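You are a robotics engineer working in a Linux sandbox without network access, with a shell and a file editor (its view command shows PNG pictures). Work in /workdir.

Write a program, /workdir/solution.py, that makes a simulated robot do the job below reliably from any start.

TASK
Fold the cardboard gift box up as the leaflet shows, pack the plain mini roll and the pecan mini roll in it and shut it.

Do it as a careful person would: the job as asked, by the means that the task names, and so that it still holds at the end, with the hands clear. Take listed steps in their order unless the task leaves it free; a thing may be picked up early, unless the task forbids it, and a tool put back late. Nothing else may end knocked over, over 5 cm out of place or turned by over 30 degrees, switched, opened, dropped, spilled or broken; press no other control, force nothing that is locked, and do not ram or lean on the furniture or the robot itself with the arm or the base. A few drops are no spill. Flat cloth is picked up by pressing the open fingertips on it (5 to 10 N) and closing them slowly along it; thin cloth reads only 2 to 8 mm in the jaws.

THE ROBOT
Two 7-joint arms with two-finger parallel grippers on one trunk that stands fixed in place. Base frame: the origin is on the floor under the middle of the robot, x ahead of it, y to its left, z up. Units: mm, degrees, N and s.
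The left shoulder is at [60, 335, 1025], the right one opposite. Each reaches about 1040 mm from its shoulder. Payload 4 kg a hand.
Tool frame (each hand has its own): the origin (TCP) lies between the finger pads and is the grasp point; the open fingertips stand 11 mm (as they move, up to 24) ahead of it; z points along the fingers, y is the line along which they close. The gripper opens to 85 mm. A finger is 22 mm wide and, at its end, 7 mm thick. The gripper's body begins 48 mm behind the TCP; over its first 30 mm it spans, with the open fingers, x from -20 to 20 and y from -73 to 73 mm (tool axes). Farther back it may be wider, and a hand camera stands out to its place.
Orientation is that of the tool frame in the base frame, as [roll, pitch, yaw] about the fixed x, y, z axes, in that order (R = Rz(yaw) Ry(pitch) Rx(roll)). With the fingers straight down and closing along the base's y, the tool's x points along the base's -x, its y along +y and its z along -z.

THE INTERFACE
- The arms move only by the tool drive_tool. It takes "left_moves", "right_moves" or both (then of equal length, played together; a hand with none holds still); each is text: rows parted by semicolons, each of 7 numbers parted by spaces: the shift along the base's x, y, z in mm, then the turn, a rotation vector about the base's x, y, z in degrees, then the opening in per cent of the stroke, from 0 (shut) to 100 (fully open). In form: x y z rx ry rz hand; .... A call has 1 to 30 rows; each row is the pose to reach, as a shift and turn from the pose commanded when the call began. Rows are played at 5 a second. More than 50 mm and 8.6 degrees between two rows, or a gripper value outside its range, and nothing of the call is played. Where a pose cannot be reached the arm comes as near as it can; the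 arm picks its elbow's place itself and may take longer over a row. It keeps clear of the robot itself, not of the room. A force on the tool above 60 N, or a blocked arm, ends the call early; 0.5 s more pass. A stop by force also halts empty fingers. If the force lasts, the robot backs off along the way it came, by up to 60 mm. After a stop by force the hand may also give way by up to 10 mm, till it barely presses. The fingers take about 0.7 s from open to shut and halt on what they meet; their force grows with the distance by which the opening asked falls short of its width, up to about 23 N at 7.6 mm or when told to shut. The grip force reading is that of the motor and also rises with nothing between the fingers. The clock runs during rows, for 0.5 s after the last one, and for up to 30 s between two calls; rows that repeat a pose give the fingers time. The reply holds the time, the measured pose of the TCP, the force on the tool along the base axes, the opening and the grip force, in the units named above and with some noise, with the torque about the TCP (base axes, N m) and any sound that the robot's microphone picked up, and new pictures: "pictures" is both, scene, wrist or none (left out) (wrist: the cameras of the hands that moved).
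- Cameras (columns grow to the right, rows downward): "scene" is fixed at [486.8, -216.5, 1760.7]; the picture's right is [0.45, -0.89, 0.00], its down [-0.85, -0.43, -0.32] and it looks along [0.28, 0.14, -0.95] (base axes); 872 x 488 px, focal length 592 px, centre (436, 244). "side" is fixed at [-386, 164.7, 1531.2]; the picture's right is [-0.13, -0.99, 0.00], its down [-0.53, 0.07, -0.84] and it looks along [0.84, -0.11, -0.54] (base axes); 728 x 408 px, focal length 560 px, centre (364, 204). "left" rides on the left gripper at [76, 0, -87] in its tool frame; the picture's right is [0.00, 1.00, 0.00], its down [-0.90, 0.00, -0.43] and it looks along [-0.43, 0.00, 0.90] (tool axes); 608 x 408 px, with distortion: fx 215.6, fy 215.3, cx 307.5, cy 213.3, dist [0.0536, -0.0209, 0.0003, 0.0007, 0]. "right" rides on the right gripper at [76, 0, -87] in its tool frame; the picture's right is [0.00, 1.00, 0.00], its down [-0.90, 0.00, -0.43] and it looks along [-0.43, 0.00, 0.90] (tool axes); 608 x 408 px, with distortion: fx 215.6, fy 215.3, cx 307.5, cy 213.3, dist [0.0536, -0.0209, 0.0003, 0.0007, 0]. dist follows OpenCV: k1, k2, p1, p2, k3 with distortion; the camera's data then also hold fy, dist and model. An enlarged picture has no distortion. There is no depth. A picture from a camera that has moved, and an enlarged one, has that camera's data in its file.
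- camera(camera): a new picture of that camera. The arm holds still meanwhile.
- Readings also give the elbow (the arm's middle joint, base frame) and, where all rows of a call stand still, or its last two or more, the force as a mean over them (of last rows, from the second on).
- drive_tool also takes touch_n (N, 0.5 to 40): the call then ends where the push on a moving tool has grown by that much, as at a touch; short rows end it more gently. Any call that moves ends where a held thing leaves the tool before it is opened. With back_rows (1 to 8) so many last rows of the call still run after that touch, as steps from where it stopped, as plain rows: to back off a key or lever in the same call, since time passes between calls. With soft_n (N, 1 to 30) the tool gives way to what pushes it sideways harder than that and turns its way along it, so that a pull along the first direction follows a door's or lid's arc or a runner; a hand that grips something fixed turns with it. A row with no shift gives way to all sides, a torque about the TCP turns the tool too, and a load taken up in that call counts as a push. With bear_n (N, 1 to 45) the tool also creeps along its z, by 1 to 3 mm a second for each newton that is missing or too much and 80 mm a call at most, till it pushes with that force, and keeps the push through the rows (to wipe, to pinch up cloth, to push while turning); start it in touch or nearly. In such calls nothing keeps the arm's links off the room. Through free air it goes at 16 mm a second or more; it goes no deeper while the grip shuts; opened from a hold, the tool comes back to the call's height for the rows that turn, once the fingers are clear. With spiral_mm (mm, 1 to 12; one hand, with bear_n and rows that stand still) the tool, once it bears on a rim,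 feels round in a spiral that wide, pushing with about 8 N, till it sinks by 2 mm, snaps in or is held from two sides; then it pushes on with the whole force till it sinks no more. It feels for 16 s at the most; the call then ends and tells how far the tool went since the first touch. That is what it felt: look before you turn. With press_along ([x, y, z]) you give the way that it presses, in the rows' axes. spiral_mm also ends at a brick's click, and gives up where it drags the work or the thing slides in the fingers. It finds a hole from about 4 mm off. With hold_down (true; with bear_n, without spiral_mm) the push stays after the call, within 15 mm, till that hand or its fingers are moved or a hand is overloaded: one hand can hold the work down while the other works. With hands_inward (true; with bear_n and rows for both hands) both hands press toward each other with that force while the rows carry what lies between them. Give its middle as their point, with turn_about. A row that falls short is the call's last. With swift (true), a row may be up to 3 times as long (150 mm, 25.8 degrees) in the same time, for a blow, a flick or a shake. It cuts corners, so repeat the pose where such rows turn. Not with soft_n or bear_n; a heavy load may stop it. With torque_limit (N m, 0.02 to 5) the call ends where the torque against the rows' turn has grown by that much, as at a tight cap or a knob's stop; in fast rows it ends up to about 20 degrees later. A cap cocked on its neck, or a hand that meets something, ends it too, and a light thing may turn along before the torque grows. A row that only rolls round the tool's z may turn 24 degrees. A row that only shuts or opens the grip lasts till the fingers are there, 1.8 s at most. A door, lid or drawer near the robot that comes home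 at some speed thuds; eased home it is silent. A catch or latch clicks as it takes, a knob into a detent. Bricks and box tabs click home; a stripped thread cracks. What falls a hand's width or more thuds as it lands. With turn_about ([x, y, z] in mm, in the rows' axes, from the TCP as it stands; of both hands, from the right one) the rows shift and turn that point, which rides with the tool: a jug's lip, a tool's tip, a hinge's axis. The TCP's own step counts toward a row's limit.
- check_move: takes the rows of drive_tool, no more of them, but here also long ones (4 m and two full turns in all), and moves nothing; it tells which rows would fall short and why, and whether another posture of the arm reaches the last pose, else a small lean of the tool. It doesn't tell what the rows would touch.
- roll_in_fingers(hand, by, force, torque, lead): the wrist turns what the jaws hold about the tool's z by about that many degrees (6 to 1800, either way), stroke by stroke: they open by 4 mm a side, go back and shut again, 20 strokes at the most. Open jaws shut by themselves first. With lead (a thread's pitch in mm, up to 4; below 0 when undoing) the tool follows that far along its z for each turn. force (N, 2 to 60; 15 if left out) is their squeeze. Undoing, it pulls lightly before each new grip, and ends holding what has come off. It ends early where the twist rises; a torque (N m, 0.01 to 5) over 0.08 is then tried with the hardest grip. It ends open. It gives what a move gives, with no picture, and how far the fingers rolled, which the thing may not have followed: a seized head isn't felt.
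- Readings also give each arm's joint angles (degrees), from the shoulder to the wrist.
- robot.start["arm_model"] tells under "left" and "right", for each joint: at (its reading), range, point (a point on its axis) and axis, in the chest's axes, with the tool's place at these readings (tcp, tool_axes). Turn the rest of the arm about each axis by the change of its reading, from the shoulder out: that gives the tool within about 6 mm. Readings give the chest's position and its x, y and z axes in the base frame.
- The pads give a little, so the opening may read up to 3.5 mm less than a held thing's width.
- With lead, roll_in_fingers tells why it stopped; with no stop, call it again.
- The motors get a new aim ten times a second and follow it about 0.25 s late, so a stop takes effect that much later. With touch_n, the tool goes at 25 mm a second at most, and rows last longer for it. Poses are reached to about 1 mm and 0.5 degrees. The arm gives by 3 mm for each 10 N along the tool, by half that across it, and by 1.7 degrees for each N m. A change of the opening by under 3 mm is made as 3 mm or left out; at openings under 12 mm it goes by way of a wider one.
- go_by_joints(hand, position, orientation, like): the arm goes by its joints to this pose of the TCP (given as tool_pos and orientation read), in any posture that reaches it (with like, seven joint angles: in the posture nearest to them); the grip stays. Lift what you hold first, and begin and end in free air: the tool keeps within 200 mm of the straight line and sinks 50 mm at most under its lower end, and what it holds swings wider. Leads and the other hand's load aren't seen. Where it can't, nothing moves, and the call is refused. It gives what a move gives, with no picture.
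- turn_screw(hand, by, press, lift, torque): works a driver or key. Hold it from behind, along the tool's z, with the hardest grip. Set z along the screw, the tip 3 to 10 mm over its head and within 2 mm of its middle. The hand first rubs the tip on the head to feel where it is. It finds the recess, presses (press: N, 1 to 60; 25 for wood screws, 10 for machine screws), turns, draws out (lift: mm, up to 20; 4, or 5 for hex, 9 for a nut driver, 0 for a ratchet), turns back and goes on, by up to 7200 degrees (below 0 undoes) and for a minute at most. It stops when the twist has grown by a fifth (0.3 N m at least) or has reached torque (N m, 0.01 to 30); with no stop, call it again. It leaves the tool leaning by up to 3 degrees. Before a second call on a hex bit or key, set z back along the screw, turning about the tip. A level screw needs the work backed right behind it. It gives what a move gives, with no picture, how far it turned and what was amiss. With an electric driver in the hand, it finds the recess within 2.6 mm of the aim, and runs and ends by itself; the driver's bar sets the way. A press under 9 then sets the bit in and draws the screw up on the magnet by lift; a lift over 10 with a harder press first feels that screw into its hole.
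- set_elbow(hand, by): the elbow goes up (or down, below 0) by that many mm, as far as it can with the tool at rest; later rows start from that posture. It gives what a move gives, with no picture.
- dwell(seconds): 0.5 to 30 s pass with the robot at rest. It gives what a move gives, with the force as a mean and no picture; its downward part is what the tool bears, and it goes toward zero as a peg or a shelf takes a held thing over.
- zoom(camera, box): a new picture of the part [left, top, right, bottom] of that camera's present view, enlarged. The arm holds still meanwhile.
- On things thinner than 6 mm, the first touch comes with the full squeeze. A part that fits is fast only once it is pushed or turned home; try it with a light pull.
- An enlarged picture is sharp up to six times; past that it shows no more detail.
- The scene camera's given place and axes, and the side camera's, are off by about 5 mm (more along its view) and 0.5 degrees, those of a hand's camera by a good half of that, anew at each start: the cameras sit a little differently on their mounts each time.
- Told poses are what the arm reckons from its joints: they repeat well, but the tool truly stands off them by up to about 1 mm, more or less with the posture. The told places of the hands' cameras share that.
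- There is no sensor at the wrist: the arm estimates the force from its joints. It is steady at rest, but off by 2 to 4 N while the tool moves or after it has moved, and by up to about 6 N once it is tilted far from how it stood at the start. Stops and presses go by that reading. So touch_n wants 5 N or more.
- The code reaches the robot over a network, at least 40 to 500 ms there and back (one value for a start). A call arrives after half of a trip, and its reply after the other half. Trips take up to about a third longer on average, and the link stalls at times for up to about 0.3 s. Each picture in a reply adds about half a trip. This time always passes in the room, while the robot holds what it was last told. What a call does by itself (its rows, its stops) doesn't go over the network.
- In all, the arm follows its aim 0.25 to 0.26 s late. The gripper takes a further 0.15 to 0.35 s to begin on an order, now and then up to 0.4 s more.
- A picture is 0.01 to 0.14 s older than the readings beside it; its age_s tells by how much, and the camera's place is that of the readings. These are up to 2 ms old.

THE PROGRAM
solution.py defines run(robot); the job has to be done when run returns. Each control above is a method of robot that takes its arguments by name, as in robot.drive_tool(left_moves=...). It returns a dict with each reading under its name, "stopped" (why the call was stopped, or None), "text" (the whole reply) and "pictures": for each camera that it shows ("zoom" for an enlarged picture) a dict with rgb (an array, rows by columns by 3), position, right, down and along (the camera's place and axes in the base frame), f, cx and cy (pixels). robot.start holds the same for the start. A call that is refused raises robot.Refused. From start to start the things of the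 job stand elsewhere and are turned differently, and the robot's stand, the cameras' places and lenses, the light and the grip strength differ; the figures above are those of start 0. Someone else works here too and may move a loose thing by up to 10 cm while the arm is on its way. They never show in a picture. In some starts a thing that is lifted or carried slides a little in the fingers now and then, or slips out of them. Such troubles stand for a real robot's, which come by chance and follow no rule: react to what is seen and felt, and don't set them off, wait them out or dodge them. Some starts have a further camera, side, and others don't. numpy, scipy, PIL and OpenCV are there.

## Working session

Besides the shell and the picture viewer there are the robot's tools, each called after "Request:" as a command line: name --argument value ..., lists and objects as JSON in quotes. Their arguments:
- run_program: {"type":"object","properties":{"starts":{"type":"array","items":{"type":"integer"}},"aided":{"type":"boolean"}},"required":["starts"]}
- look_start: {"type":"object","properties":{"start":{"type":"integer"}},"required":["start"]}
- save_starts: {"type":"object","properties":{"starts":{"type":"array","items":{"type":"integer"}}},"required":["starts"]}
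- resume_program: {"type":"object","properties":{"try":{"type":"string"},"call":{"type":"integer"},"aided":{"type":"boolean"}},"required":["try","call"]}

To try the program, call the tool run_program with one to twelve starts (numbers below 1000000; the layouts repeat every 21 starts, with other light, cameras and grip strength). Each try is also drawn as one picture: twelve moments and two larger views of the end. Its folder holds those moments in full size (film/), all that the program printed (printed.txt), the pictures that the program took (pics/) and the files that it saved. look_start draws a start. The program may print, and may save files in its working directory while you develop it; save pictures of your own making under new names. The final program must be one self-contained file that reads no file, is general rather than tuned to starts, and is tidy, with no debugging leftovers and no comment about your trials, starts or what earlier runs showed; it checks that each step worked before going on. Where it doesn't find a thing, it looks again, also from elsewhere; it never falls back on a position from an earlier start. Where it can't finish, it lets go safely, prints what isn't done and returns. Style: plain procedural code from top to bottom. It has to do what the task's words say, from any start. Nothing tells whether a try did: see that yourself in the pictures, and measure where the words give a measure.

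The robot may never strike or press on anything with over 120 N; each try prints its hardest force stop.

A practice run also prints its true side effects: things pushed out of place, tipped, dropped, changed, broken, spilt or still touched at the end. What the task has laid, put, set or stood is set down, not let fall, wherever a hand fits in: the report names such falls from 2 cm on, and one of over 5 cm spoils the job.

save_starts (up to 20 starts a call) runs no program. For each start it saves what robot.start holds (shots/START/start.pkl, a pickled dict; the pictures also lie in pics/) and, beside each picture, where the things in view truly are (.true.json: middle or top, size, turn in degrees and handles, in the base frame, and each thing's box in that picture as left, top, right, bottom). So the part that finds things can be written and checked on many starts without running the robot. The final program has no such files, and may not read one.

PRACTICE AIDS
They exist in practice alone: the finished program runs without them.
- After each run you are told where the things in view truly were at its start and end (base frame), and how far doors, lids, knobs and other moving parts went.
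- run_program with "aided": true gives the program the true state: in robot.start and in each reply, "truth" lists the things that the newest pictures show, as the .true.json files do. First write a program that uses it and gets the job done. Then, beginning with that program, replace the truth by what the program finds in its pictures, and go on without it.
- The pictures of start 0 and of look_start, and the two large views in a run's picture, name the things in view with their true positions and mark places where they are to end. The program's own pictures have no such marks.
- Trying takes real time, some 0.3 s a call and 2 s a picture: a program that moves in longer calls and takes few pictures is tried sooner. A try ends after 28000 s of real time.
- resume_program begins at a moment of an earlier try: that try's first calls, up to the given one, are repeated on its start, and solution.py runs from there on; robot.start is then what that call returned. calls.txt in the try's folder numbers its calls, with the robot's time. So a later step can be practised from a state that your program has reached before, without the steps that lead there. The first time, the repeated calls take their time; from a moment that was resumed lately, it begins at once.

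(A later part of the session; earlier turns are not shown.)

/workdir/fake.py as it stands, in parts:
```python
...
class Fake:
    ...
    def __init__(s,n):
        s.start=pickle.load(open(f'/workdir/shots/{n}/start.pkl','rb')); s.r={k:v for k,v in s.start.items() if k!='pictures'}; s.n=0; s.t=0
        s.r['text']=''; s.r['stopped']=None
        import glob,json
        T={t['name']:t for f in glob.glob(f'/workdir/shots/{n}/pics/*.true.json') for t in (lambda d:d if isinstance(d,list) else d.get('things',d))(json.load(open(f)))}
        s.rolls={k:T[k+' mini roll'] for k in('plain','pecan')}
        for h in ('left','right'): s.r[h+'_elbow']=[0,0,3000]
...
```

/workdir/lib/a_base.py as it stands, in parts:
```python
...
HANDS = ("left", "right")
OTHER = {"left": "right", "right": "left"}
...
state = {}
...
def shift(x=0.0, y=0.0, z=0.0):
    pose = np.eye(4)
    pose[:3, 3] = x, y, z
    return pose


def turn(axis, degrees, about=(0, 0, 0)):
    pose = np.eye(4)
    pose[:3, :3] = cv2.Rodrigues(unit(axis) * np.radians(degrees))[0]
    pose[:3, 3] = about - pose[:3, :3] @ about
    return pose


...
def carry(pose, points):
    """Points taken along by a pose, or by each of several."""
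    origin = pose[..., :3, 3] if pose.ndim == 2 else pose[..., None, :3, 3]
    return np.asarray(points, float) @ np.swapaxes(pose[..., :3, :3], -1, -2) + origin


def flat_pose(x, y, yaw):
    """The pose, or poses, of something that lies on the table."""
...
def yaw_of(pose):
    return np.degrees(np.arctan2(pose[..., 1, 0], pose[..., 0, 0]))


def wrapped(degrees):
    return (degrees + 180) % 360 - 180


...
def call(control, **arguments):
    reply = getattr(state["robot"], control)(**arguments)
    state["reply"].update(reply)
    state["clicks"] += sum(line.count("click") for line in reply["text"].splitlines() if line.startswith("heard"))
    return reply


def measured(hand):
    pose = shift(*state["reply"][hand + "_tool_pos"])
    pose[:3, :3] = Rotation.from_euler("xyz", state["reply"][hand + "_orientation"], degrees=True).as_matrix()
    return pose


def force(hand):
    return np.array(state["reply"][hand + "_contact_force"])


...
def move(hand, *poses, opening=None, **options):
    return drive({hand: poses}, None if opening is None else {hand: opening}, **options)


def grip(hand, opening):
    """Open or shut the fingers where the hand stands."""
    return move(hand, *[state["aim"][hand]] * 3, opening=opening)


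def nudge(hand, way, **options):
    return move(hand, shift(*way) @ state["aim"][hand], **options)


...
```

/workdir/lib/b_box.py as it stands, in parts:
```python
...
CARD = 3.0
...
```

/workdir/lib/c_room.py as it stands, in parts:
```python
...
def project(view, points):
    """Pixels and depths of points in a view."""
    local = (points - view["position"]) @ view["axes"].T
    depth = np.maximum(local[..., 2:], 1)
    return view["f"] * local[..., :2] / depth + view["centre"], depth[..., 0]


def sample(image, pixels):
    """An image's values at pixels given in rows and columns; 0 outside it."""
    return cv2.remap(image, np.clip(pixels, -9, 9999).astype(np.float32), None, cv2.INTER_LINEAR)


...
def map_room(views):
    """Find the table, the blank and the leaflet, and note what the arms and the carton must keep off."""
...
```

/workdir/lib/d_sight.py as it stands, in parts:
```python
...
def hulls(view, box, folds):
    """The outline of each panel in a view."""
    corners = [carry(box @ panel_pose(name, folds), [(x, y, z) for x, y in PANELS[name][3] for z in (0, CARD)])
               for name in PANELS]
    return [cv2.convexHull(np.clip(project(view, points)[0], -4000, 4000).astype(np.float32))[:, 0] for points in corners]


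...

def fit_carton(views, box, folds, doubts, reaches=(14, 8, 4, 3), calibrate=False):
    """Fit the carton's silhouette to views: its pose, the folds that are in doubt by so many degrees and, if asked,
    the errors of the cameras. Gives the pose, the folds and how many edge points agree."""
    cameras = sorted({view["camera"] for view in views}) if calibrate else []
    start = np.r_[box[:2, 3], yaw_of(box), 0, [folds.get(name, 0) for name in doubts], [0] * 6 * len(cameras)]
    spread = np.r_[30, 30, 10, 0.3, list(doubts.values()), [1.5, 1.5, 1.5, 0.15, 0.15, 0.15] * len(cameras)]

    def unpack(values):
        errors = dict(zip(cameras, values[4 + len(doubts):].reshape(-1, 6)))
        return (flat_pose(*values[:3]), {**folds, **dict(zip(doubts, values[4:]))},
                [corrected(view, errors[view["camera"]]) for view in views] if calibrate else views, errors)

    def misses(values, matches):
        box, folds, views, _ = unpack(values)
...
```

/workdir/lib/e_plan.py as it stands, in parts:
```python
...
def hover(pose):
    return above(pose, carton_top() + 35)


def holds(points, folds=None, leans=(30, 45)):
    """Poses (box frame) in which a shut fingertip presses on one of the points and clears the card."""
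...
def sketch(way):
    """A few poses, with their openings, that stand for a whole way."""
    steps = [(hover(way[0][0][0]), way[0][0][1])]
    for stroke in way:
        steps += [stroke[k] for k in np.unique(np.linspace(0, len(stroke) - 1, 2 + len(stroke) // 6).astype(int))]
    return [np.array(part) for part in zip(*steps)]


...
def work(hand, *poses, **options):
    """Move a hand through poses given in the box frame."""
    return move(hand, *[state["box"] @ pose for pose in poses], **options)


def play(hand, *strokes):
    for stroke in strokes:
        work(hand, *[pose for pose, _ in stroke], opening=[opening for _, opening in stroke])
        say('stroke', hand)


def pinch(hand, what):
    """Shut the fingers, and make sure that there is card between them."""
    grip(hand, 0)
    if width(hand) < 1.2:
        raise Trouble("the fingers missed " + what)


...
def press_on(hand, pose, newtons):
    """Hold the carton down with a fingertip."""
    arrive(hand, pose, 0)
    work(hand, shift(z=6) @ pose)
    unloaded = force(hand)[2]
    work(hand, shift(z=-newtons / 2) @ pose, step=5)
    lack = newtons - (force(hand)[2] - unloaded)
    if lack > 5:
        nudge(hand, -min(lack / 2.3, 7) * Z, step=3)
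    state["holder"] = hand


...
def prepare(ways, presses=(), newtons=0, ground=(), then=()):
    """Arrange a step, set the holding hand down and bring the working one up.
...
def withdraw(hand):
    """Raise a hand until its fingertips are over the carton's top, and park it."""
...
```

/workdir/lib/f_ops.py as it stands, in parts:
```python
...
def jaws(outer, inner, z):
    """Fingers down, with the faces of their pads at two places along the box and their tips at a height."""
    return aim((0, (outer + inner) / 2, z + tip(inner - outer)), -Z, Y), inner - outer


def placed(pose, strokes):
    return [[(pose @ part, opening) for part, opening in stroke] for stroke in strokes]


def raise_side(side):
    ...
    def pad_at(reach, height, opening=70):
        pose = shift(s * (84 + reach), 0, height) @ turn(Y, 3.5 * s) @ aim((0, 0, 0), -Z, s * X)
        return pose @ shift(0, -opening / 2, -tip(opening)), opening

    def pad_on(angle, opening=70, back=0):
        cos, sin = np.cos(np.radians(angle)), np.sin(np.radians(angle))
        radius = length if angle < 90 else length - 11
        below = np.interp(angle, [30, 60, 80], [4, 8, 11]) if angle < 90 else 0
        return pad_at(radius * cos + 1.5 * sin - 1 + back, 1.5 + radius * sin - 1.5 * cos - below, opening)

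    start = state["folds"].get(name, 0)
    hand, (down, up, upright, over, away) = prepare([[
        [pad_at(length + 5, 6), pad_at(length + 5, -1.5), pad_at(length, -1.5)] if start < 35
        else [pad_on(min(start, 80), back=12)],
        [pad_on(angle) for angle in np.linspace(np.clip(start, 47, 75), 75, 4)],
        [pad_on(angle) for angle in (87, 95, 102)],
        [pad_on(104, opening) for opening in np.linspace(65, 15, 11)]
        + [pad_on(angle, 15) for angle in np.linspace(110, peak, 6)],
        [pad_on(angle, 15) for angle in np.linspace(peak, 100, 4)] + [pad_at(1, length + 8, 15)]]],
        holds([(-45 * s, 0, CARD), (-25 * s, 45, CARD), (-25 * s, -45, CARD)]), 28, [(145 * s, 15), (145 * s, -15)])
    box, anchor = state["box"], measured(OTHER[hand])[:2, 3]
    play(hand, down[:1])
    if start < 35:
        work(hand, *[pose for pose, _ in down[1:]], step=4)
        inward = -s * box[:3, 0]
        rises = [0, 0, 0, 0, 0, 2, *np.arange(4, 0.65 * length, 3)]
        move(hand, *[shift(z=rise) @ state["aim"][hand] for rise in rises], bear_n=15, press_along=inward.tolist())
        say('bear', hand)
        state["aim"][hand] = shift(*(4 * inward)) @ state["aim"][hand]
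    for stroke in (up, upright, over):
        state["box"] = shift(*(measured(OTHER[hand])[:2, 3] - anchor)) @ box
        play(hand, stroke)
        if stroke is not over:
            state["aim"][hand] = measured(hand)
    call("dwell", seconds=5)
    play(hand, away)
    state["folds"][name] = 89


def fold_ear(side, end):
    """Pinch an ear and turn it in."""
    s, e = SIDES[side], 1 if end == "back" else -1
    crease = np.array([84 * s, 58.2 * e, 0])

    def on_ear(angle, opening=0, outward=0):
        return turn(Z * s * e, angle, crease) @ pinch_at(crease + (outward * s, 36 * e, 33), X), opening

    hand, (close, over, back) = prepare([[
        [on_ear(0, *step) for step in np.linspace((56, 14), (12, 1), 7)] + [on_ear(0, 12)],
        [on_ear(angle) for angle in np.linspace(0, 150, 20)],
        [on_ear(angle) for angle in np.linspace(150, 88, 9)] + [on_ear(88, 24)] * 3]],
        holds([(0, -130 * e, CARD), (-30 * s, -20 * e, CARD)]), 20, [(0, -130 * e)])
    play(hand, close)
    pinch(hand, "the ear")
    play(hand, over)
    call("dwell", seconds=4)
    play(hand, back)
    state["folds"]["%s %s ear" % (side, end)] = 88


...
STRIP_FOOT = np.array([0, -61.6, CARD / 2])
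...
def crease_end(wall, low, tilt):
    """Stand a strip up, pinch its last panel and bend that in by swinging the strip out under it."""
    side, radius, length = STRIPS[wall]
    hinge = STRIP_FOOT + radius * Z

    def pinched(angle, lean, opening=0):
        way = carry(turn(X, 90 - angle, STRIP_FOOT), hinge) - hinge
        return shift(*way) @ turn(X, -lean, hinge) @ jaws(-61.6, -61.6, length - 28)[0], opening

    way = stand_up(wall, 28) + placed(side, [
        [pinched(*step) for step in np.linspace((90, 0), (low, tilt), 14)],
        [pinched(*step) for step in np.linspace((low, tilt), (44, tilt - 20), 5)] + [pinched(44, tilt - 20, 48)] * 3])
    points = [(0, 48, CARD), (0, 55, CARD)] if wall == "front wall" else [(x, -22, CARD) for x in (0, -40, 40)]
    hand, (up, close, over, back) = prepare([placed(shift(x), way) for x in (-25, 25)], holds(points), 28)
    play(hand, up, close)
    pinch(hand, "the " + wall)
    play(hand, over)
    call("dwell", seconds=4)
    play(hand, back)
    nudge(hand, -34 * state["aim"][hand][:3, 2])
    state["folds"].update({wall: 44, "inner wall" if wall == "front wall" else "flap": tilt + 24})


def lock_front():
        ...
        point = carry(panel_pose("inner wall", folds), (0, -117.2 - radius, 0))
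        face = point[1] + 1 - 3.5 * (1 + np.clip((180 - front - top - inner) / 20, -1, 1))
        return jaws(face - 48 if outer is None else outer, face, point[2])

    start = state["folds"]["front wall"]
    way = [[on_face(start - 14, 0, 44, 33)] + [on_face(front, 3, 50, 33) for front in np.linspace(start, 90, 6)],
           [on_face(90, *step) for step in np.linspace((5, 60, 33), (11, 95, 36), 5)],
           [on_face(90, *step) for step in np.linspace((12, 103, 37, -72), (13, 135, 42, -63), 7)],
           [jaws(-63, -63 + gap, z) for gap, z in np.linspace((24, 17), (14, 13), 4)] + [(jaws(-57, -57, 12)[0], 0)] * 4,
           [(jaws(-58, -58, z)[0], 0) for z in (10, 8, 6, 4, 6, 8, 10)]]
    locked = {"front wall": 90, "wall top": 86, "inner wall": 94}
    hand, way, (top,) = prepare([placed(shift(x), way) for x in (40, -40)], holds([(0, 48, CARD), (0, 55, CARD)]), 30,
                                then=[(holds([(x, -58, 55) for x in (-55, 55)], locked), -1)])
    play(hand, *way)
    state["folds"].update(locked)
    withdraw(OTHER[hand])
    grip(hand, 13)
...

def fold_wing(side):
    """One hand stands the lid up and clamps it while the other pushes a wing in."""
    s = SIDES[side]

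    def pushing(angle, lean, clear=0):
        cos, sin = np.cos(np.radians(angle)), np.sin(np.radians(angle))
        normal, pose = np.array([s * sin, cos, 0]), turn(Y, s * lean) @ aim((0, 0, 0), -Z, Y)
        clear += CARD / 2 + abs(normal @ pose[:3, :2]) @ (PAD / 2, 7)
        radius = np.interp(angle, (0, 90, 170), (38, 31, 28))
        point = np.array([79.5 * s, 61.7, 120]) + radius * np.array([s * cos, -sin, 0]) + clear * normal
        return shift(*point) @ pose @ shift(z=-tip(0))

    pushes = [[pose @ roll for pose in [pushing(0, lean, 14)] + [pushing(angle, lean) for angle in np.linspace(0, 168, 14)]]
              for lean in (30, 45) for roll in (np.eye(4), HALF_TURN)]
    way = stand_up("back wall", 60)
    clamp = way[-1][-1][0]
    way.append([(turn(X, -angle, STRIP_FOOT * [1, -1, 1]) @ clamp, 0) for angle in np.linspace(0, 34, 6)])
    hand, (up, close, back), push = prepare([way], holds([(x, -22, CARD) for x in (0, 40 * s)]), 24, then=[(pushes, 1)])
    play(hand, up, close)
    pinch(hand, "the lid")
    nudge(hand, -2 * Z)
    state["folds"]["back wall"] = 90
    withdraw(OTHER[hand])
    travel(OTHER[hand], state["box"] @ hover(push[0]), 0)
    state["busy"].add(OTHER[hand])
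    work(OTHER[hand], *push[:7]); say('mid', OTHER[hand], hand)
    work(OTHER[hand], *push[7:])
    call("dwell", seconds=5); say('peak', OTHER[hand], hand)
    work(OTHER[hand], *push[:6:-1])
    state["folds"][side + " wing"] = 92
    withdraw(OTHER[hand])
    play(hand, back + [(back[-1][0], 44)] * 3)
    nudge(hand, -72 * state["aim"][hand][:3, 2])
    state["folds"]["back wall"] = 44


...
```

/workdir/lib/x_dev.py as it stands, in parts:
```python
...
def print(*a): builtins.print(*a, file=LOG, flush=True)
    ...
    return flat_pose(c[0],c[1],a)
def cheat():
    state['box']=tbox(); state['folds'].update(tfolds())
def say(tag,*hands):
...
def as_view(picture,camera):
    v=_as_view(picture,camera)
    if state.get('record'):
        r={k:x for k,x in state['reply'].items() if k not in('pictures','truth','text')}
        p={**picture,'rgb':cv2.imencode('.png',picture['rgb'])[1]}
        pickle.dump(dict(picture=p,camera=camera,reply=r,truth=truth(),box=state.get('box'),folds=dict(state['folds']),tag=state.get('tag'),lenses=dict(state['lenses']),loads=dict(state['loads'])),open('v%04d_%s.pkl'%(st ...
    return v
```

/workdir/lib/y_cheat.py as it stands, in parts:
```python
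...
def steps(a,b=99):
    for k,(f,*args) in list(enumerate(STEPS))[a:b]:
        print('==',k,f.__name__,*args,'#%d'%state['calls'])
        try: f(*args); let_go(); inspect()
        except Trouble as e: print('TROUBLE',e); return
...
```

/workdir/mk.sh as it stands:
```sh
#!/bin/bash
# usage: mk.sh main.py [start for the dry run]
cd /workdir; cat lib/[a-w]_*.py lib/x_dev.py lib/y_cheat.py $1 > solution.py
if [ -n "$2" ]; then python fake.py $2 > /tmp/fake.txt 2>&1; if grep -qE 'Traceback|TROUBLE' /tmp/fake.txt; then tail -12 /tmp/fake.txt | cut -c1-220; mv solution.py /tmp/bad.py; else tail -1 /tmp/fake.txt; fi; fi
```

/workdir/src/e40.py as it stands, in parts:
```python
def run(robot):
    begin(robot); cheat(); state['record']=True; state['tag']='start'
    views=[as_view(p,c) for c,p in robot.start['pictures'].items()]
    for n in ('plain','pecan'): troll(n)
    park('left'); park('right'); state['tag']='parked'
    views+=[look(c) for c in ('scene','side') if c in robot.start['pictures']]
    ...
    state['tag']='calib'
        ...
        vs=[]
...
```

View /workdir/runs/083_start3/film.png

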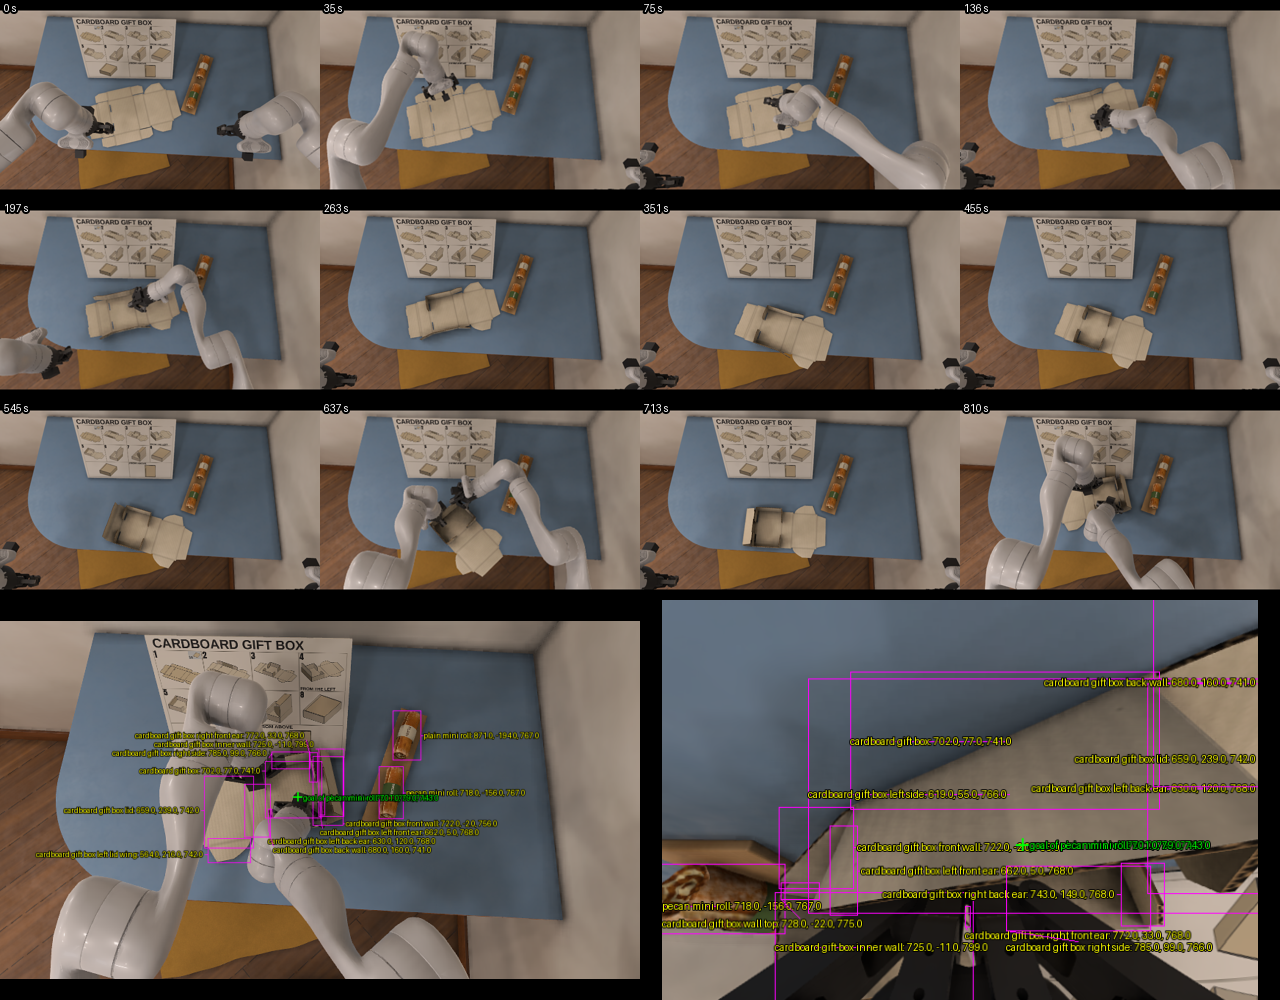

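```bash
cd /workdir; python - <<'EOF'
s=open('lib/f_ops.py').read()
old=s[s.index("    play(hand, down[:1])\n"):s.index("    for stroke in (up, upright, over):")]
new='''    inward = -s * box[:3, 0]
    for rise in [32] * (start < 8) + [24] * (start < 25):
        play(hand, down[:1])
        work(hand, *[pose for pose, _ in down[1:]], step=4)
        move(hand, *[shift(z=z) @ state["aim"][hand] for z in [0, 0, 0, 0, 0, 2, *range(4, rise, 3)]],
             bear_n=15, press_along=inward.tolist())
        say('bear', hand)
        state["aim"][hand] = shift(*(4 * inward)) @ state["aim"][hand]
    if start >= 25:
        play(hand, down)
'''
s=s.replace(old,new)
s=s.replace('''        [pad_at(length + 5, 6), pad_at(length + 5, -1.5), pad_at(length, -1.5)] if start < 35
        else [pad_on(min(start, 80), back=12)],
        [pad_on(angle) for angle in np.linspace(np.clip(start, 47, 75), 75, 4)],''','''        [pad_at(length + 7, 6), pad_at(length + 7, -1.5), pad_at(length, -1.5)] if start < 25
        else [pad_at(length + 7, 8), pad_at(length * np.cos(np.radians(start)), length * np.sin(np.radians(start)) - 10)],
        [pad_on(angle) for angle in np.linspace(np.clip(start, 50, 75), 75, 4)],''')
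# crease_end retreat
s=s.replace('''+ [pinched(44, tilt - 20, 48)] * 3])''','''+ [pinched(44, tilt - 20, 48)] * 3
        + [(pinched(44, tilt - 20)[0] @ shift(z=-34), 48)]])''')
s=s.replace('''    nudge(hand, -34 * state["aim"][hand][:3, 2])\n''','')
# wing retreat
s=s.replace('''    way.append([(turn(X, -angle, STRIP_FOOT * [1, -1, 1]) @ clamp, 0) for angle in np.linspace(0, 34, 6)])
''','''    leaning = [turn(X, -angle, STRIP_FOOT * [1, -1, 1]) @ clamp for angle in np.linspace(0, 34, 6)]
    way.append([(pose, 0) for pose in leaning] + [(leaning[-1], 44)] * 3 + [(leaning[-1] @ shift(z=-72), 44)])
''')
s=s.replace('''    play(hand, back + [(back[-1][0], 44)] * 3)
    nudge(hand, -72 * state["aim"][hand][:3, 2])
''','''    play(hand, back)
''')
a=s.index('''           [jaws(-63, -63 + gap, z) for gap''');b=s.index("def fold_wing")
s=s[:a]+'''           [jaws(-63, -63 + gap, z) for gap, z in np.linspace((24, 17), (14, 15), 4)] + [(jaws(-57, -57, 15)[0], 0)] * 4]
    locked = {"front wall": 90, "wall top": 86, "inner wall": 94}
    tops = [run for run in holds([(x, -56, 55) for x in (-55, 55)], locked) if abs(run[0][1, 1]) > 0.8]
    hand, way, (top,) = prepare([placed(shift(x), way) for x in (40, -40)], holds([(0, 48, CARD), (0, 55, CARD)]), 30,
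                                then=[(tops, -1)])
    play(hand, *way)
    state["folds"].update(locked)
    withdraw(OTHER[hand])
    clamp, clicks = state["aim"][hand], state["clicks"]
    grip(hand, 13)
    press_on(OTHER[hand], top, 28)
    say('press', OTHER[hand], hand)
    for _ in range(4):
        move(hand, shift(z=6) @ clamp)
        pinch(hand, "the front wall")
        move(hand, shift(z=-20) @ clamp, step=1.3, may_stop=True)
        call("dwell", seconds=2)
        say('shut', OTHER[hand], hand)
        move(hand, measured(hand))
        grip(hand, 13)
        say('loose', OTHER[hand], hand)
        if state["clicks"] >= clicks + 2:
            break
    grip(hand, 30)


'''+s[b:]
open('lib/f_ops.py','w').write(s)

s=open('lib/e_plan.py').read()
old=s[s.index("    unloaded = force(hand)[2]\n    work(hand, shift(z=-newtons / 2)"):s.index('    state["holder"] = hand')]
s=s.replace(old,'''    unloaded, spot = force(hand)[2], measured(hand)[:2, 3]
    work(hand, shift(z=-newtons / 4) @ pose, step=5)
    for _ in range(4):
        lack = newtons - (force(hand)[2] - unloaded)
        if lack < 4:
            break
        nudge(hand, (*np.clip(spot - measured(hand)[:2, 3], -3, 3), -min(lack / 2, 6)), step=3)
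''')
s=s.replace('''    return [np.array(part) for part in zip(*steps)]''','''    return [np.array(part) for part in zip(*steps, (hover(steps[-1][0]), steps[-1][1]))]''')
open('lib/e_plan.py','w').write(s)
EOF
./mk.sh src/e40.py 12; grep -E "^==|PLAN" /tmp/fake.txt | paste - - | head -3 >/dev/null; cat > /tmp/sheet.py <<'EOF'
import sys,pickle,glob,cv2,numpy as np
fs=sorted(glob.glob(sys.argv[1]+'/v*.pkl')); out=[]
for f in fs:
    d=pickle.load(open(f,'rb'))
    if d['camera'] in ('scene','side') or d['tag'] not in sys.argv[2].split(','): continue
    im=cv2.imdecode(d['picture']['rgb'],1)[...,::-1].copy(); im=cv2.resize(im,(304,204),interpolation=cv2.INTER_AREA)
    cv2.putText(im,f.split('/')[-1][1:-4]+' '+d['tag'],(3,12),0,.4,(0,255,255)); out.append(im)
out=out[int(sys.argv[3]):][:24] if len(sys.argv)>3 else out[:24]
while len(out)%4: out.append(out[0]*0)
cv2.imwrite('/tmp/sheet.png',np.vstack([np.hstack(out[i:i+4]) for i in range(0,len(out),4)]))
EOF
python /tmp/sheet.py runs/083_start12 glance,inspect 20
```

```text
start 12 calls 541 sim 1087 cpu 19.9
```

View /tmp/sheet.png

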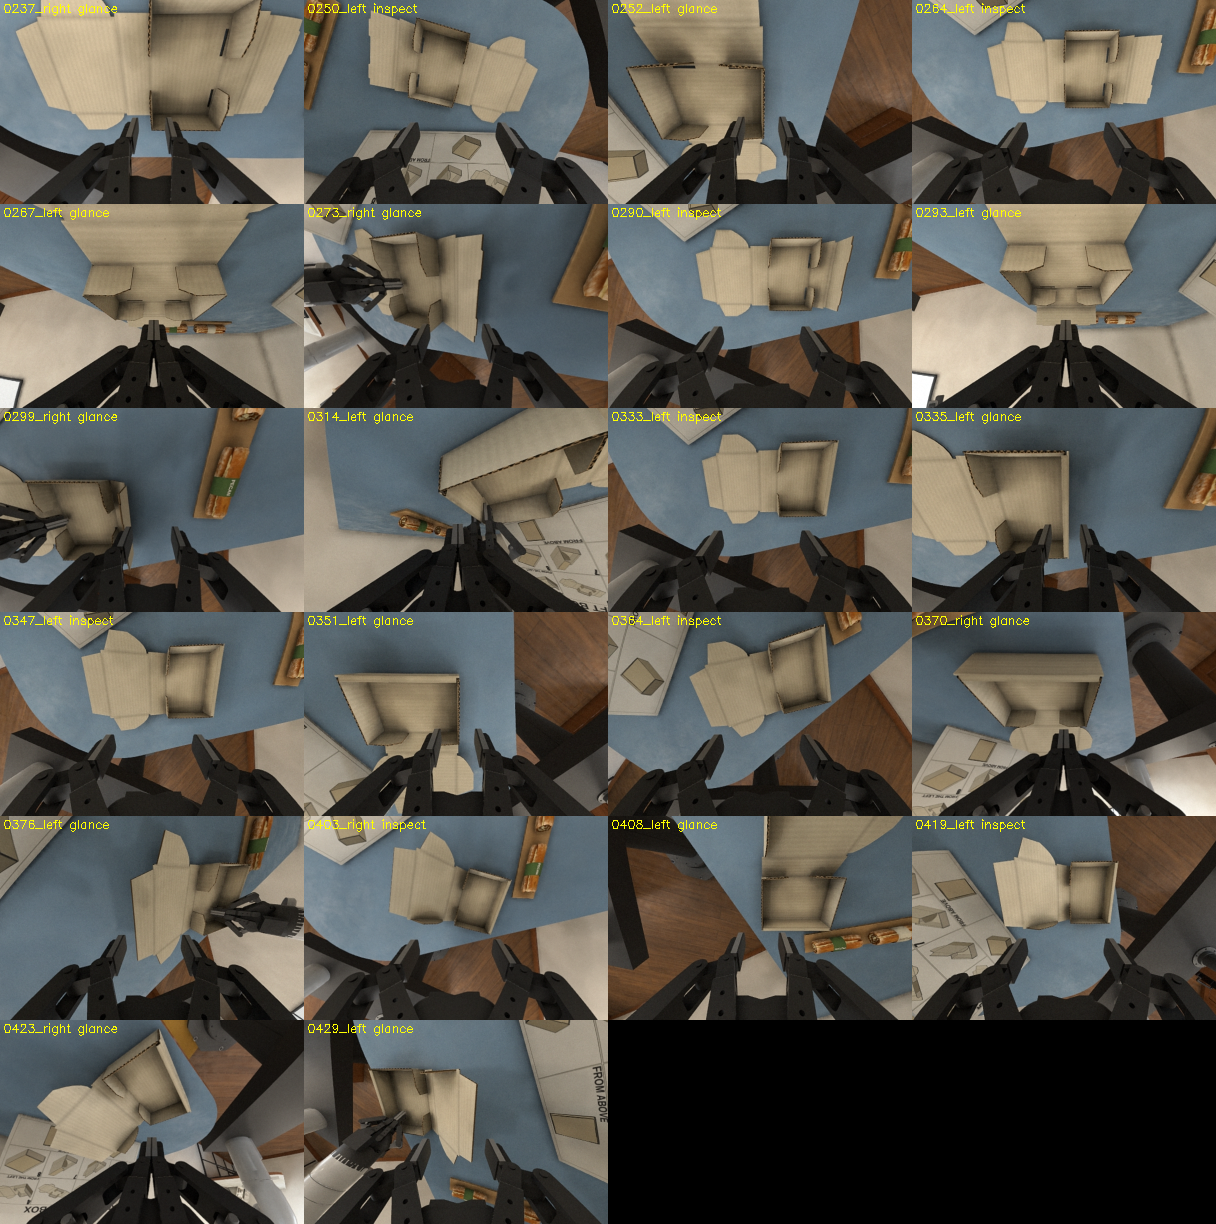

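```bash
cd /workdir; cat > rec.py <<'EOF'
"""Offline access to recorded views."""
import glob,pickle,os,sys,time
os.chdir('/tmp')
exec(''.join(open(f).read() for f in sorted(glob.glob('/workdir/lib/[a-w]_*.py'))))
_dev=open('/workdir/lib/x_dev.py').read()
exec(_dev[_dev.index('SHORT ='):_dev.index('def cheat')])
np.set_printoptions(precision=1, suppress=True, linewidth=200)
def say(*a): pass
def records(run):
    for f in sorted(glob.glob('/workdir/runs/%s/v*.pkl'%run)):
        d=pickle.load(open(f,'rb')); d['name']=f.split('/')[-1][1:-4]; yield d
def view_of(d):
    state['reply']={**d['reply'],'truth':list(d['truth'].values())}; state['loads']=d.get('loads',{})
    return as_view({**d['picture'],'rgb':cv2.imdecode(d['picture']['rgb'],1)},d['camera'])
def reset():
    state.clear(); state.update(blocks={},folds={},lenses={},loads={})
def off(box,true):
    return np.r_[carry(np.linalg.inv(true),box[:3,3])[:2],wrapped(yaw_of(box)-yaw_of(true))]
def draw(view,box,folds,scale=1):
    im=np.clip(view['rgb'][...,::-1],0,255).astype(np.uint8).copy(); im[view['clear']<.99]//=3
    for h in hulls(view,box,folds): cv2.polylines(im,[np.rint(h*16).astype(np.int32)],True,(0,0,255),1,cv2.LINE_AA,4)
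    return cv2.resize(im,None,fx=scale,fy=scale,interpolation=cv2.INTER_AREA)
def sheet(ims,n=3,name='/tmp/sheet.png'):
    ims=[cv2.resize(i,ims[0].shape[1::-1]) for i in ims]
    while len(ims)%n: ims.append(ims[0]*0)
    cv2.imwrite(name,np.vstack([np.hstack(ims[i:i+n]) for i in range(0,len(ims),n)]))
EOF
cat > t_cal.py <<'EOF'
exec(open('/workdir/rec.py').read())
for run in sys.argv[1:]:
    reset(); R=list(records(run))
    print(run,map_room([view_of(d) for d in R if d['tag'] in('start','parked') and d['camera'] in ('scene','side','left','right')][:-1]))
    C=[d for d in R if d['tag']=='calib']; true=C[0]['box']; print(' coarse',off(state['box'],true))
    V=[view_of(d) for d in C]
    for v in V:
        b,f,n,m,g=fit_carton([v],state['box'],{},{}); print('  single',v['camera'],off(b,true),n,m,round(g,2))
    t=time.time(); b,f,n,m,g=fit_carton(V,state['box'],{},{},calibrate=True); print(' calib',off(b,true),n,m,g,state['lenses'],time.time()-t)
    for d in C:
        b1,f,n,m,g=fit_carton([view_of(d)],b,{},{}); print('  single',off(b1,true),n,m,round(g,2))
EOF
python t_cal.py 083_start3 083_start11 083_start12
```

```text
083_start3 True
 coarse [ -4.4 -10.2  -0.6]
  single left [-1.2 -3.6 -0.2] 131 162 0.09
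  single left [-5.6 -0.5 -0.2] 108 131 -0.09
  single left [ 0.3  1.3 -0.1] 78 90 0.06
  single right [-2.5 -5.7  0.4] 113 146 0.26
  single right [ 0.6  4.  -0.8] 68 101 0.18
  single right [ 5.9 -1.9  0.1] 89 129 0.13
 calib [-1.5 -1.4 -0.1] 483 756 0.2624589111626064 {'left': array([ 0.9, -1.8, -1.1, -0. , -0.1,  0. ]), 'right': array([-0.4,  0.4,  2.3,  0.1, -0.1, -0.1])} 0.32311558723449707
  single [-1.9 -0.8 -0.2] 131 165 0.16
  single [-2.8 -1.2 -0.2] 114 144 0.01
  single [-1.5 -0.4  0.1] 81 92 0.13
  single [-1.3 -3.3  0.2] 124 140 0.15
  single [ 0.6  2.2 -0.5] 77 100 0.1
  single [ 4.1 -1.8  0.2] 102 120 -0.0
083_start11 True
 coarse [-2.7 -2.6  0.6]
  single left [-3.5 -1.2 -0.1] 124 133 -0.04
  single left [-2.1 -3.9 -0.3] 77 96 -0.12
  single left [-2.8  1.5 -0.2] 105 127 0.08
  single right [ 5.5 -1.1 -1.4] 49 131 0.15
  single right [-0.   3.2  0.2] 40 101 0.04
  single right [-6.7  2.7 -0.4] 49 116 0.02
 calib [-0.4 -0.4 -0.2] 595 687 0.41358326398208956 {'left': array([ 1.1, -1. , -2.4, -0.1, -0.1, -0. ]), 'right': array([ 3.3,  0.7,  7.1,  0.2, -0.1, -0. ])} 0.3043808937072754
  single [-0.6 -0.1 -0.1] 124 135 0.17
  single [-0.4 -0.6 -0.2] 84 98 0.17
  single [-0.4 -0.6 -0.2] 114 143 0.13
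  single [ 0.2 -1.4 -0.5] 109 117 0.19
  single [-0.6 -0.4 -0.2] 71 91 0.27
  single [-0.4  0.1 -0.2] 74 97 0.2
083_start12 True
 coarse [ 2.4 -0.9  3. ]
  single left [-2.1 -3.8  0.4] 115 162 0.03
  single left [ 2.6 -3.5  0.1] 94 109 0.11
  single left [0.3 0.7 0.3] 79 95 0.13
  single right [0.8 2.5 0.4] 89 155 -0.32
  single right [-1.1 -4.   0.7] 56 98 0.02
  single right [-0.3 -0.1  0.4] 51 113 -0.0
 calib [ 0.1 -1.7  0.2] 560 734 -0.0743444619724847 {'left': array([ 0. ,  1.8,  1.2,  0.1, -0. , -0. ]), 'right': array([ 2.7,  0.3, -3.8, -0.1, -0.1, -0. ])} 0.3069579601287842
  single [ 0.1 -2.4  0.4] 106 156 -0.04
  single [ 0.3 -2.   0.1] 90 106 -0.01
  single [ 0.1 -2.2  0.2] 80 93 0.01
  single [-0.3 -0.5  0.1] 135 159 -0.16
  single [-0.4 -1.7  0.4] 81 99 -0.1
  single [ 0.  -0.7  0.1] 68 113 -0.06
```

```bash
cd /workdir; sed -i 's/\[1.5, 1.5, 1.5, 0.15, 0.15, 0.15\]/[3, 3, 4, 0.35, 0.35, 0.35]/; s/reaches=(14, 8, 4, 3)/reaches=(14, 10, 7, 5, 4, 3)/' lib/d_sight.py; cat >> t_cal.py <<'EOF'
    if run==sys.argv[1]: sheet([draw(view_of(d),b,{}) for d in C],2)
EOF
python t_cal.py 083_start3 083_start11 083_start12 | awk '/calib/{c=7} c&&c--'
```

```text
 calib [-1.  -1.2 -0.4] 496 750 0.15715532444107966 {'left': array([-0. , -2.2, -1.2,  0. , -0.2, -0. ]), 'right': array([-2. ,  2.2,  4.4,  0. , -0.3, -0.1])} 0.4807424545288086
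  single [-1.8 -0.9 -0.2] 132 165 0.16
  single [-2.9 -1.3 -0.1] 118 141 0.01
  single [-1.4 -0.2 -0. ] 80 93 0.13
  single [ 0.2 -1.1  0. ] 114 133 -0.04
  single [ 0.5 -0.3 -0.4] 75 96 -0.06
  single [ 2.  -1.7  0.3] 96 113 -0.05
 calib [-0.3 -0.5 -0.2] 577 686 0.2445833469156206 {'left': array([ 0.6, -1.1, -2.3, -0.1, -0.2, -0. ]), 'right': array([ 3.9,  0.5,  7.8,  0.2, -0.1,  0. ])} 0.48241615295410156
  single [-0.4 -0.3 -0. ] 125 135 0.16
  single [-0.3 -0.6 -0.2] 84 97 0.17
  single [-0.3 -0.8 -0.1] 114 144 0.07
  single [ 0.2 -1.  -0.3] 107 117 0.09
  single [-0.4 -0.7 -0.3] 71 89 0.14
  single [-0.2 -0.1 -0.2] 74 96 0.07
 calib [-0.  -1.6  0.2] 559 735 0.13098877174790144 {'left': array([-0.1,  2.3,  1. ,  0. , -0. , -0. ]), 'right': array([ 2.8,  1.1, -4.8, -0.2, -0.2, -0. ])} 0.4792661666870117
  single [ 0.3 -2.3  0.4] 105 155 -0.01
  single [ 0.1 -2.1  0.1] 90 106 0.07
  single [ 0.2 -2.   0.2] 76 92 0.09
  single [-0.2 -1.   0.1] 135 159 0.02
  single [-0.1 -1.1  0.4] 85 99 0.07
  single [-0.3 -1.2  0.4] 69 114 0.05
```

View /tmp/sheet.png

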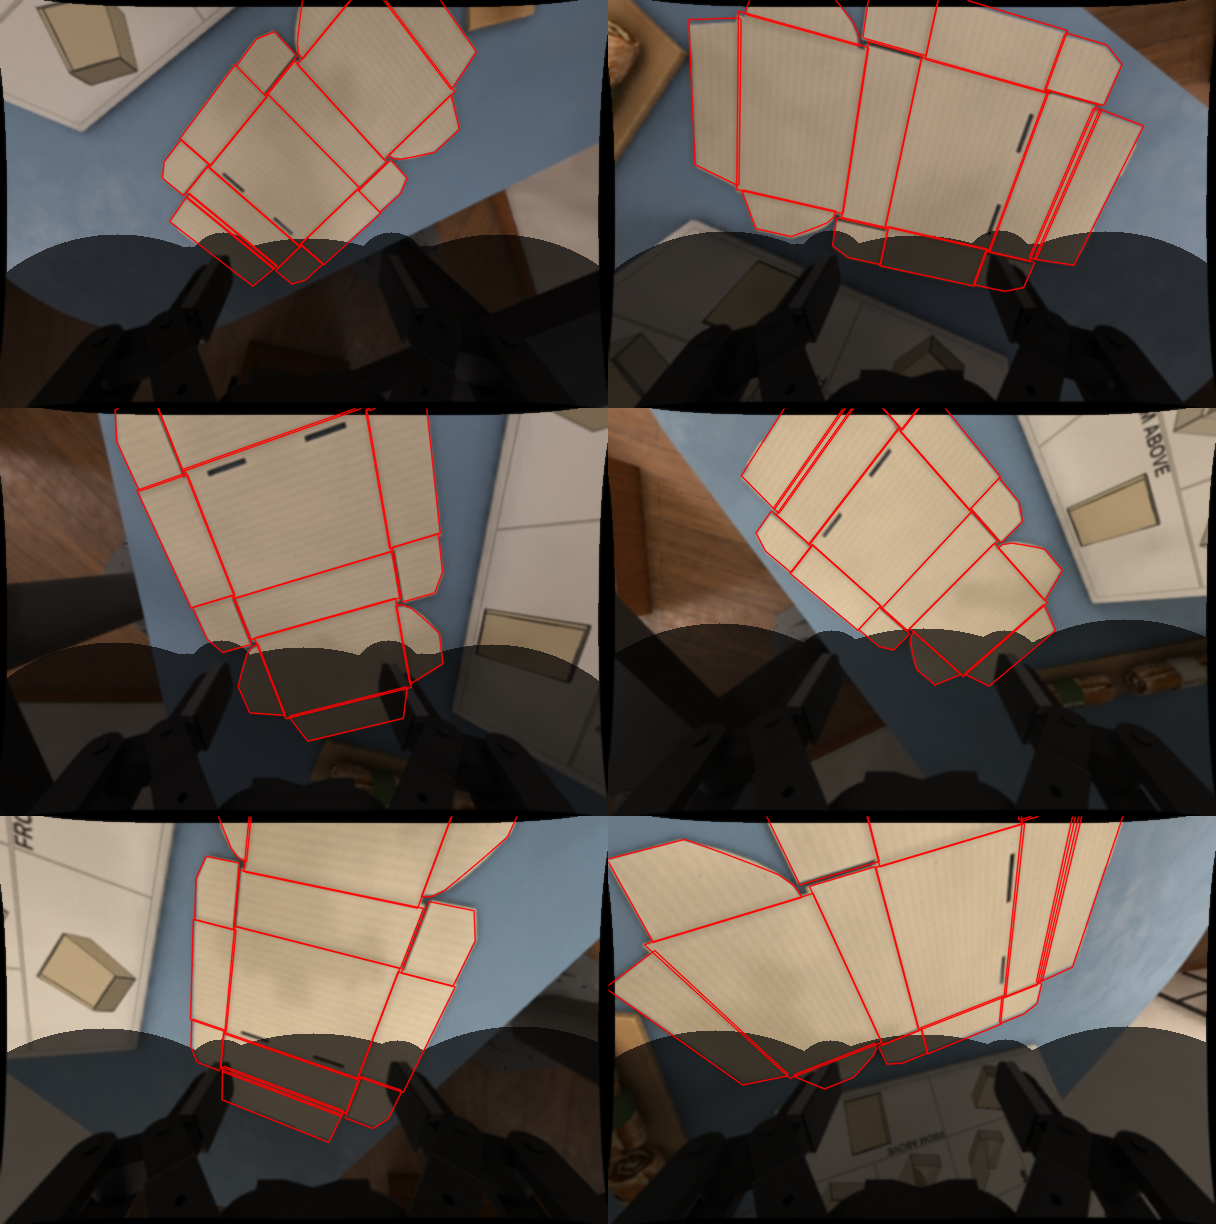

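```bash
cd /workdir; cat > t_rollpics.py <<'EOF'
exec(open('/workdir/rec.py').read())
ims=[]
for run in ('067_start0','067_start6','067_start16','067_start17'):
    reset()
    for d in records(run):
        v=view_of(d)
        for n in ('plain','pecan'):
            t=d['truth'].get(n+' mini roll')
            if not t or d['camera']=='side' or t['centre'][2]<765: continue
            p,z=project(v,np.array(t['centre'])); r=int(v['f']*85/z)
            if z>400 and d['camera']!='scene' or sample(v['clear'],p[None,None])[0,0]<1 and d['camera']=='scene': continue
            M=np.array([[r/100,0,p[0]-r],[0,r/100,p[1]-r]])
            im=cv2.warpAffine(v['rgb'][...,::-1].astype(np.uint8),M,(200,200),flags=cv2.WARP_INVERSE_MAP|cv2.INTER_CUBIC)
            cv2.putText(im,run[9:]+' '+d['name'],(3,12),0,.4,(0,255,255)); ims.append(im)
print(len(ims)); sheet(ims[::max(1,len(ims)//24)][:30],6)
EOF
python t_rollpics.py
```

```text
39
```

View /tmp/sheet.png

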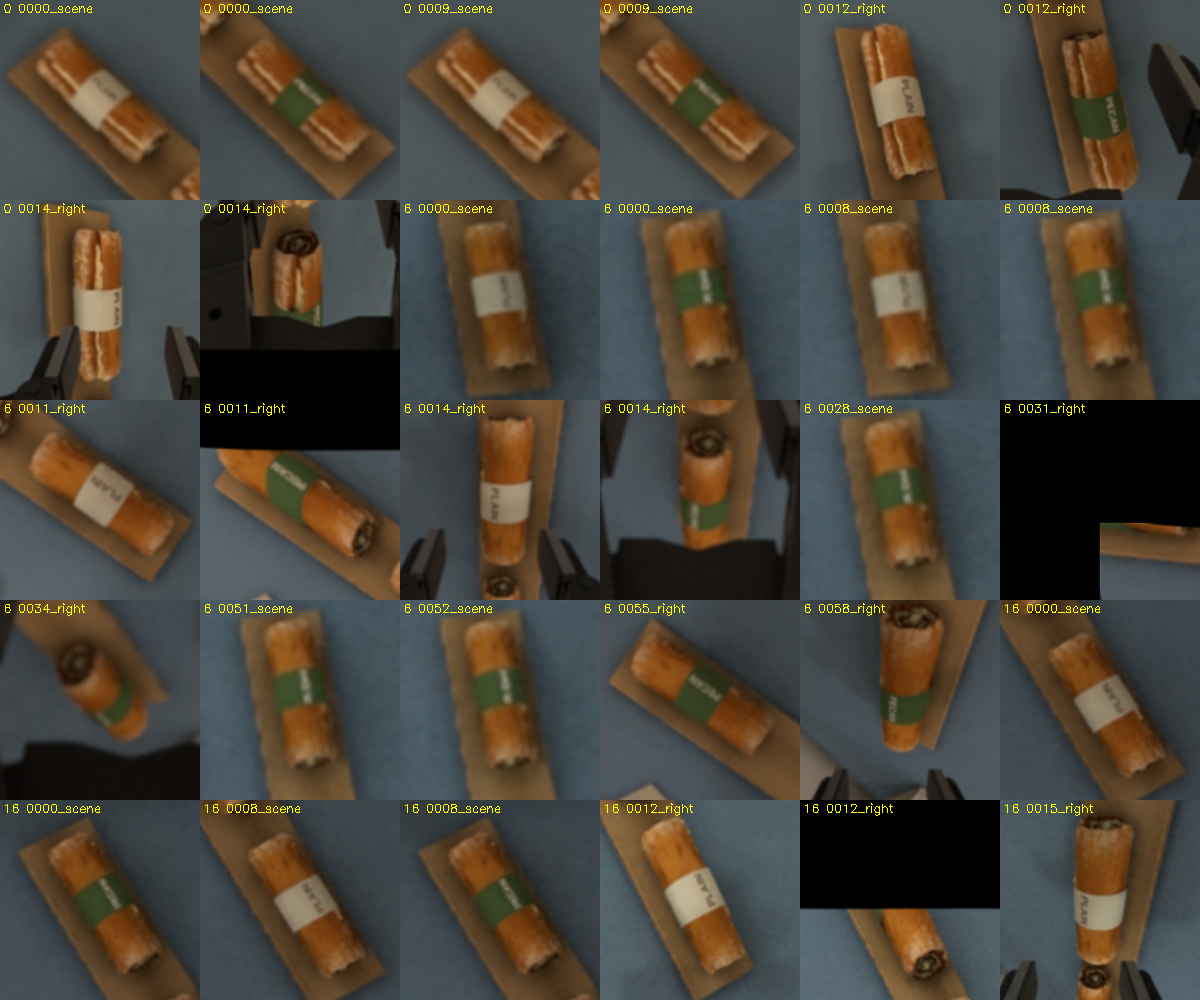

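```bash
cd /workdir; cat > t_rollcol.py <<'EOF'
exec(open('/workdir/rec.py').read())
import json
np.set_printoptions(precision=2)
def stats(v,T,tag):
    L=np.log(v['rgb']+6); m=(v['blue']>-0.03)&(v['rgb'][...,2]>40); L=L-np.median(L[m],0)
    F=np.dstack([L[...,0]-L[...,1],L[...,2]-L[...,1],L[...,1]]).astype(np.float32); out=[]
    for n in('plain','pecan'):
        t=T.get(n+' mini roll')
        if not t: continue
        P=shift(z=t['centre'][2]-740)@flat_pose(*t['centre'][:2],t['yaw'])
        for part,xs in (('band',np.arange(-7,8,2)),('cake',np.r_[-52:-28:4,28:52:4])):
            pts=np.array([(x,21*np.sin(a),19*np.cos(a)) for x in xs for a in np.linspace(-.6,.6,7)])
            p=project(v,carry(P,pts))[0][None]
            if sample(v['clear'],p).min()<1: continue
            s=sample(F,p)[0]; rows.setdefault((n,part,v['camera'] in HANDS),[]).append(np.median(s,0))
rows={}
for n in range(21):
    reset(); s=pickle.load(open(f'/workdir/shots/{n}/start.pkl','rb')); state['reply']=s
    T={t['name']:t for f in glob.glob(f'/workdir/shots/{n}/pics/*.true.json') for t in (lambda d:d if isinstance(d,list) else d.get('things',d))(json.load(open(f)))}
    for c in('scene','left','right'): stats(as_view(s['pictures'][c],c),T,n)
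for run in ('067_start0','067_start6','067_start16','067_start17','083_start3','083_start12'):
    reset()
    for d in records(run):
        if d['camera'] in HANDS and d['tag']!='glance': stats(view_of(d),d['truth'],run)
for k,r in sorted(rows.items()): print(k,len(r),*np.percentile(r,[3,20,50,80,97],axis=0).T)
EOF
python t_rollcol.py
```

```text
('pecan', 'band', False) 15 [-0.02 -0.    0.03  0.11  0.18] [-0.68 -0.66 -0.64 -0.59 -0.43] [-0.4  -0.34 -0.18 -0.14 -0.06]
('pecan', 'band', True) 14 [-0.04 -0.02 -0.    0.    0.07] [-0.65 -0.63 -0.58 -0.5  -0.38] [-0.34 -0.29 -0.23 -0.15 -0.08]
('pecan', 'cake', False) 14 [0.54 0.62 0.64 0.65 0.67] [-1.06 -1.02 -0.98 -0.91 -0.7 ] [-0.33 -0.25 -0.18 -0.17 -0.06]
('pecan', 'cake', True) 11 [0.53 0.6  0.64 0.64 0.65] [-1.07 -1.   -0.86 -0.8  -0.65] [-0.33 -0.32 -0.25 -0.21 -0.11]
('plain', 'band', False) 19 [0.24 0.24 0.25 0.26 0.33] [-0.38 -0.3  -0.29 -0.29 -0.28] [0.08 0.22 0.28 0.33 0.37]
('plain', 'band', True) 11 [0.22 0.23 0.24 0.25 0.25] [-0.3  -0.29 -0.28 -0.28 -0.26] [0.2  0.25 0.28 0.32 0.48]
('plain', 'cake', False) 18 [0.53 0.61 0.65 0.65 0.66] [-1.07 -1.05 -0.99 -0.88 -0.64] [-0.44 -0.29 -0.23 -0.19 -0.11]
('plain', 'cake', True) 7 [0.63 0.64 0.64 0.65 0.66] [-1.08 -1.05 -1.03 -0.98 -0.94] [-0.27 -0.27 -0.25 -0.13 -0.11]
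```

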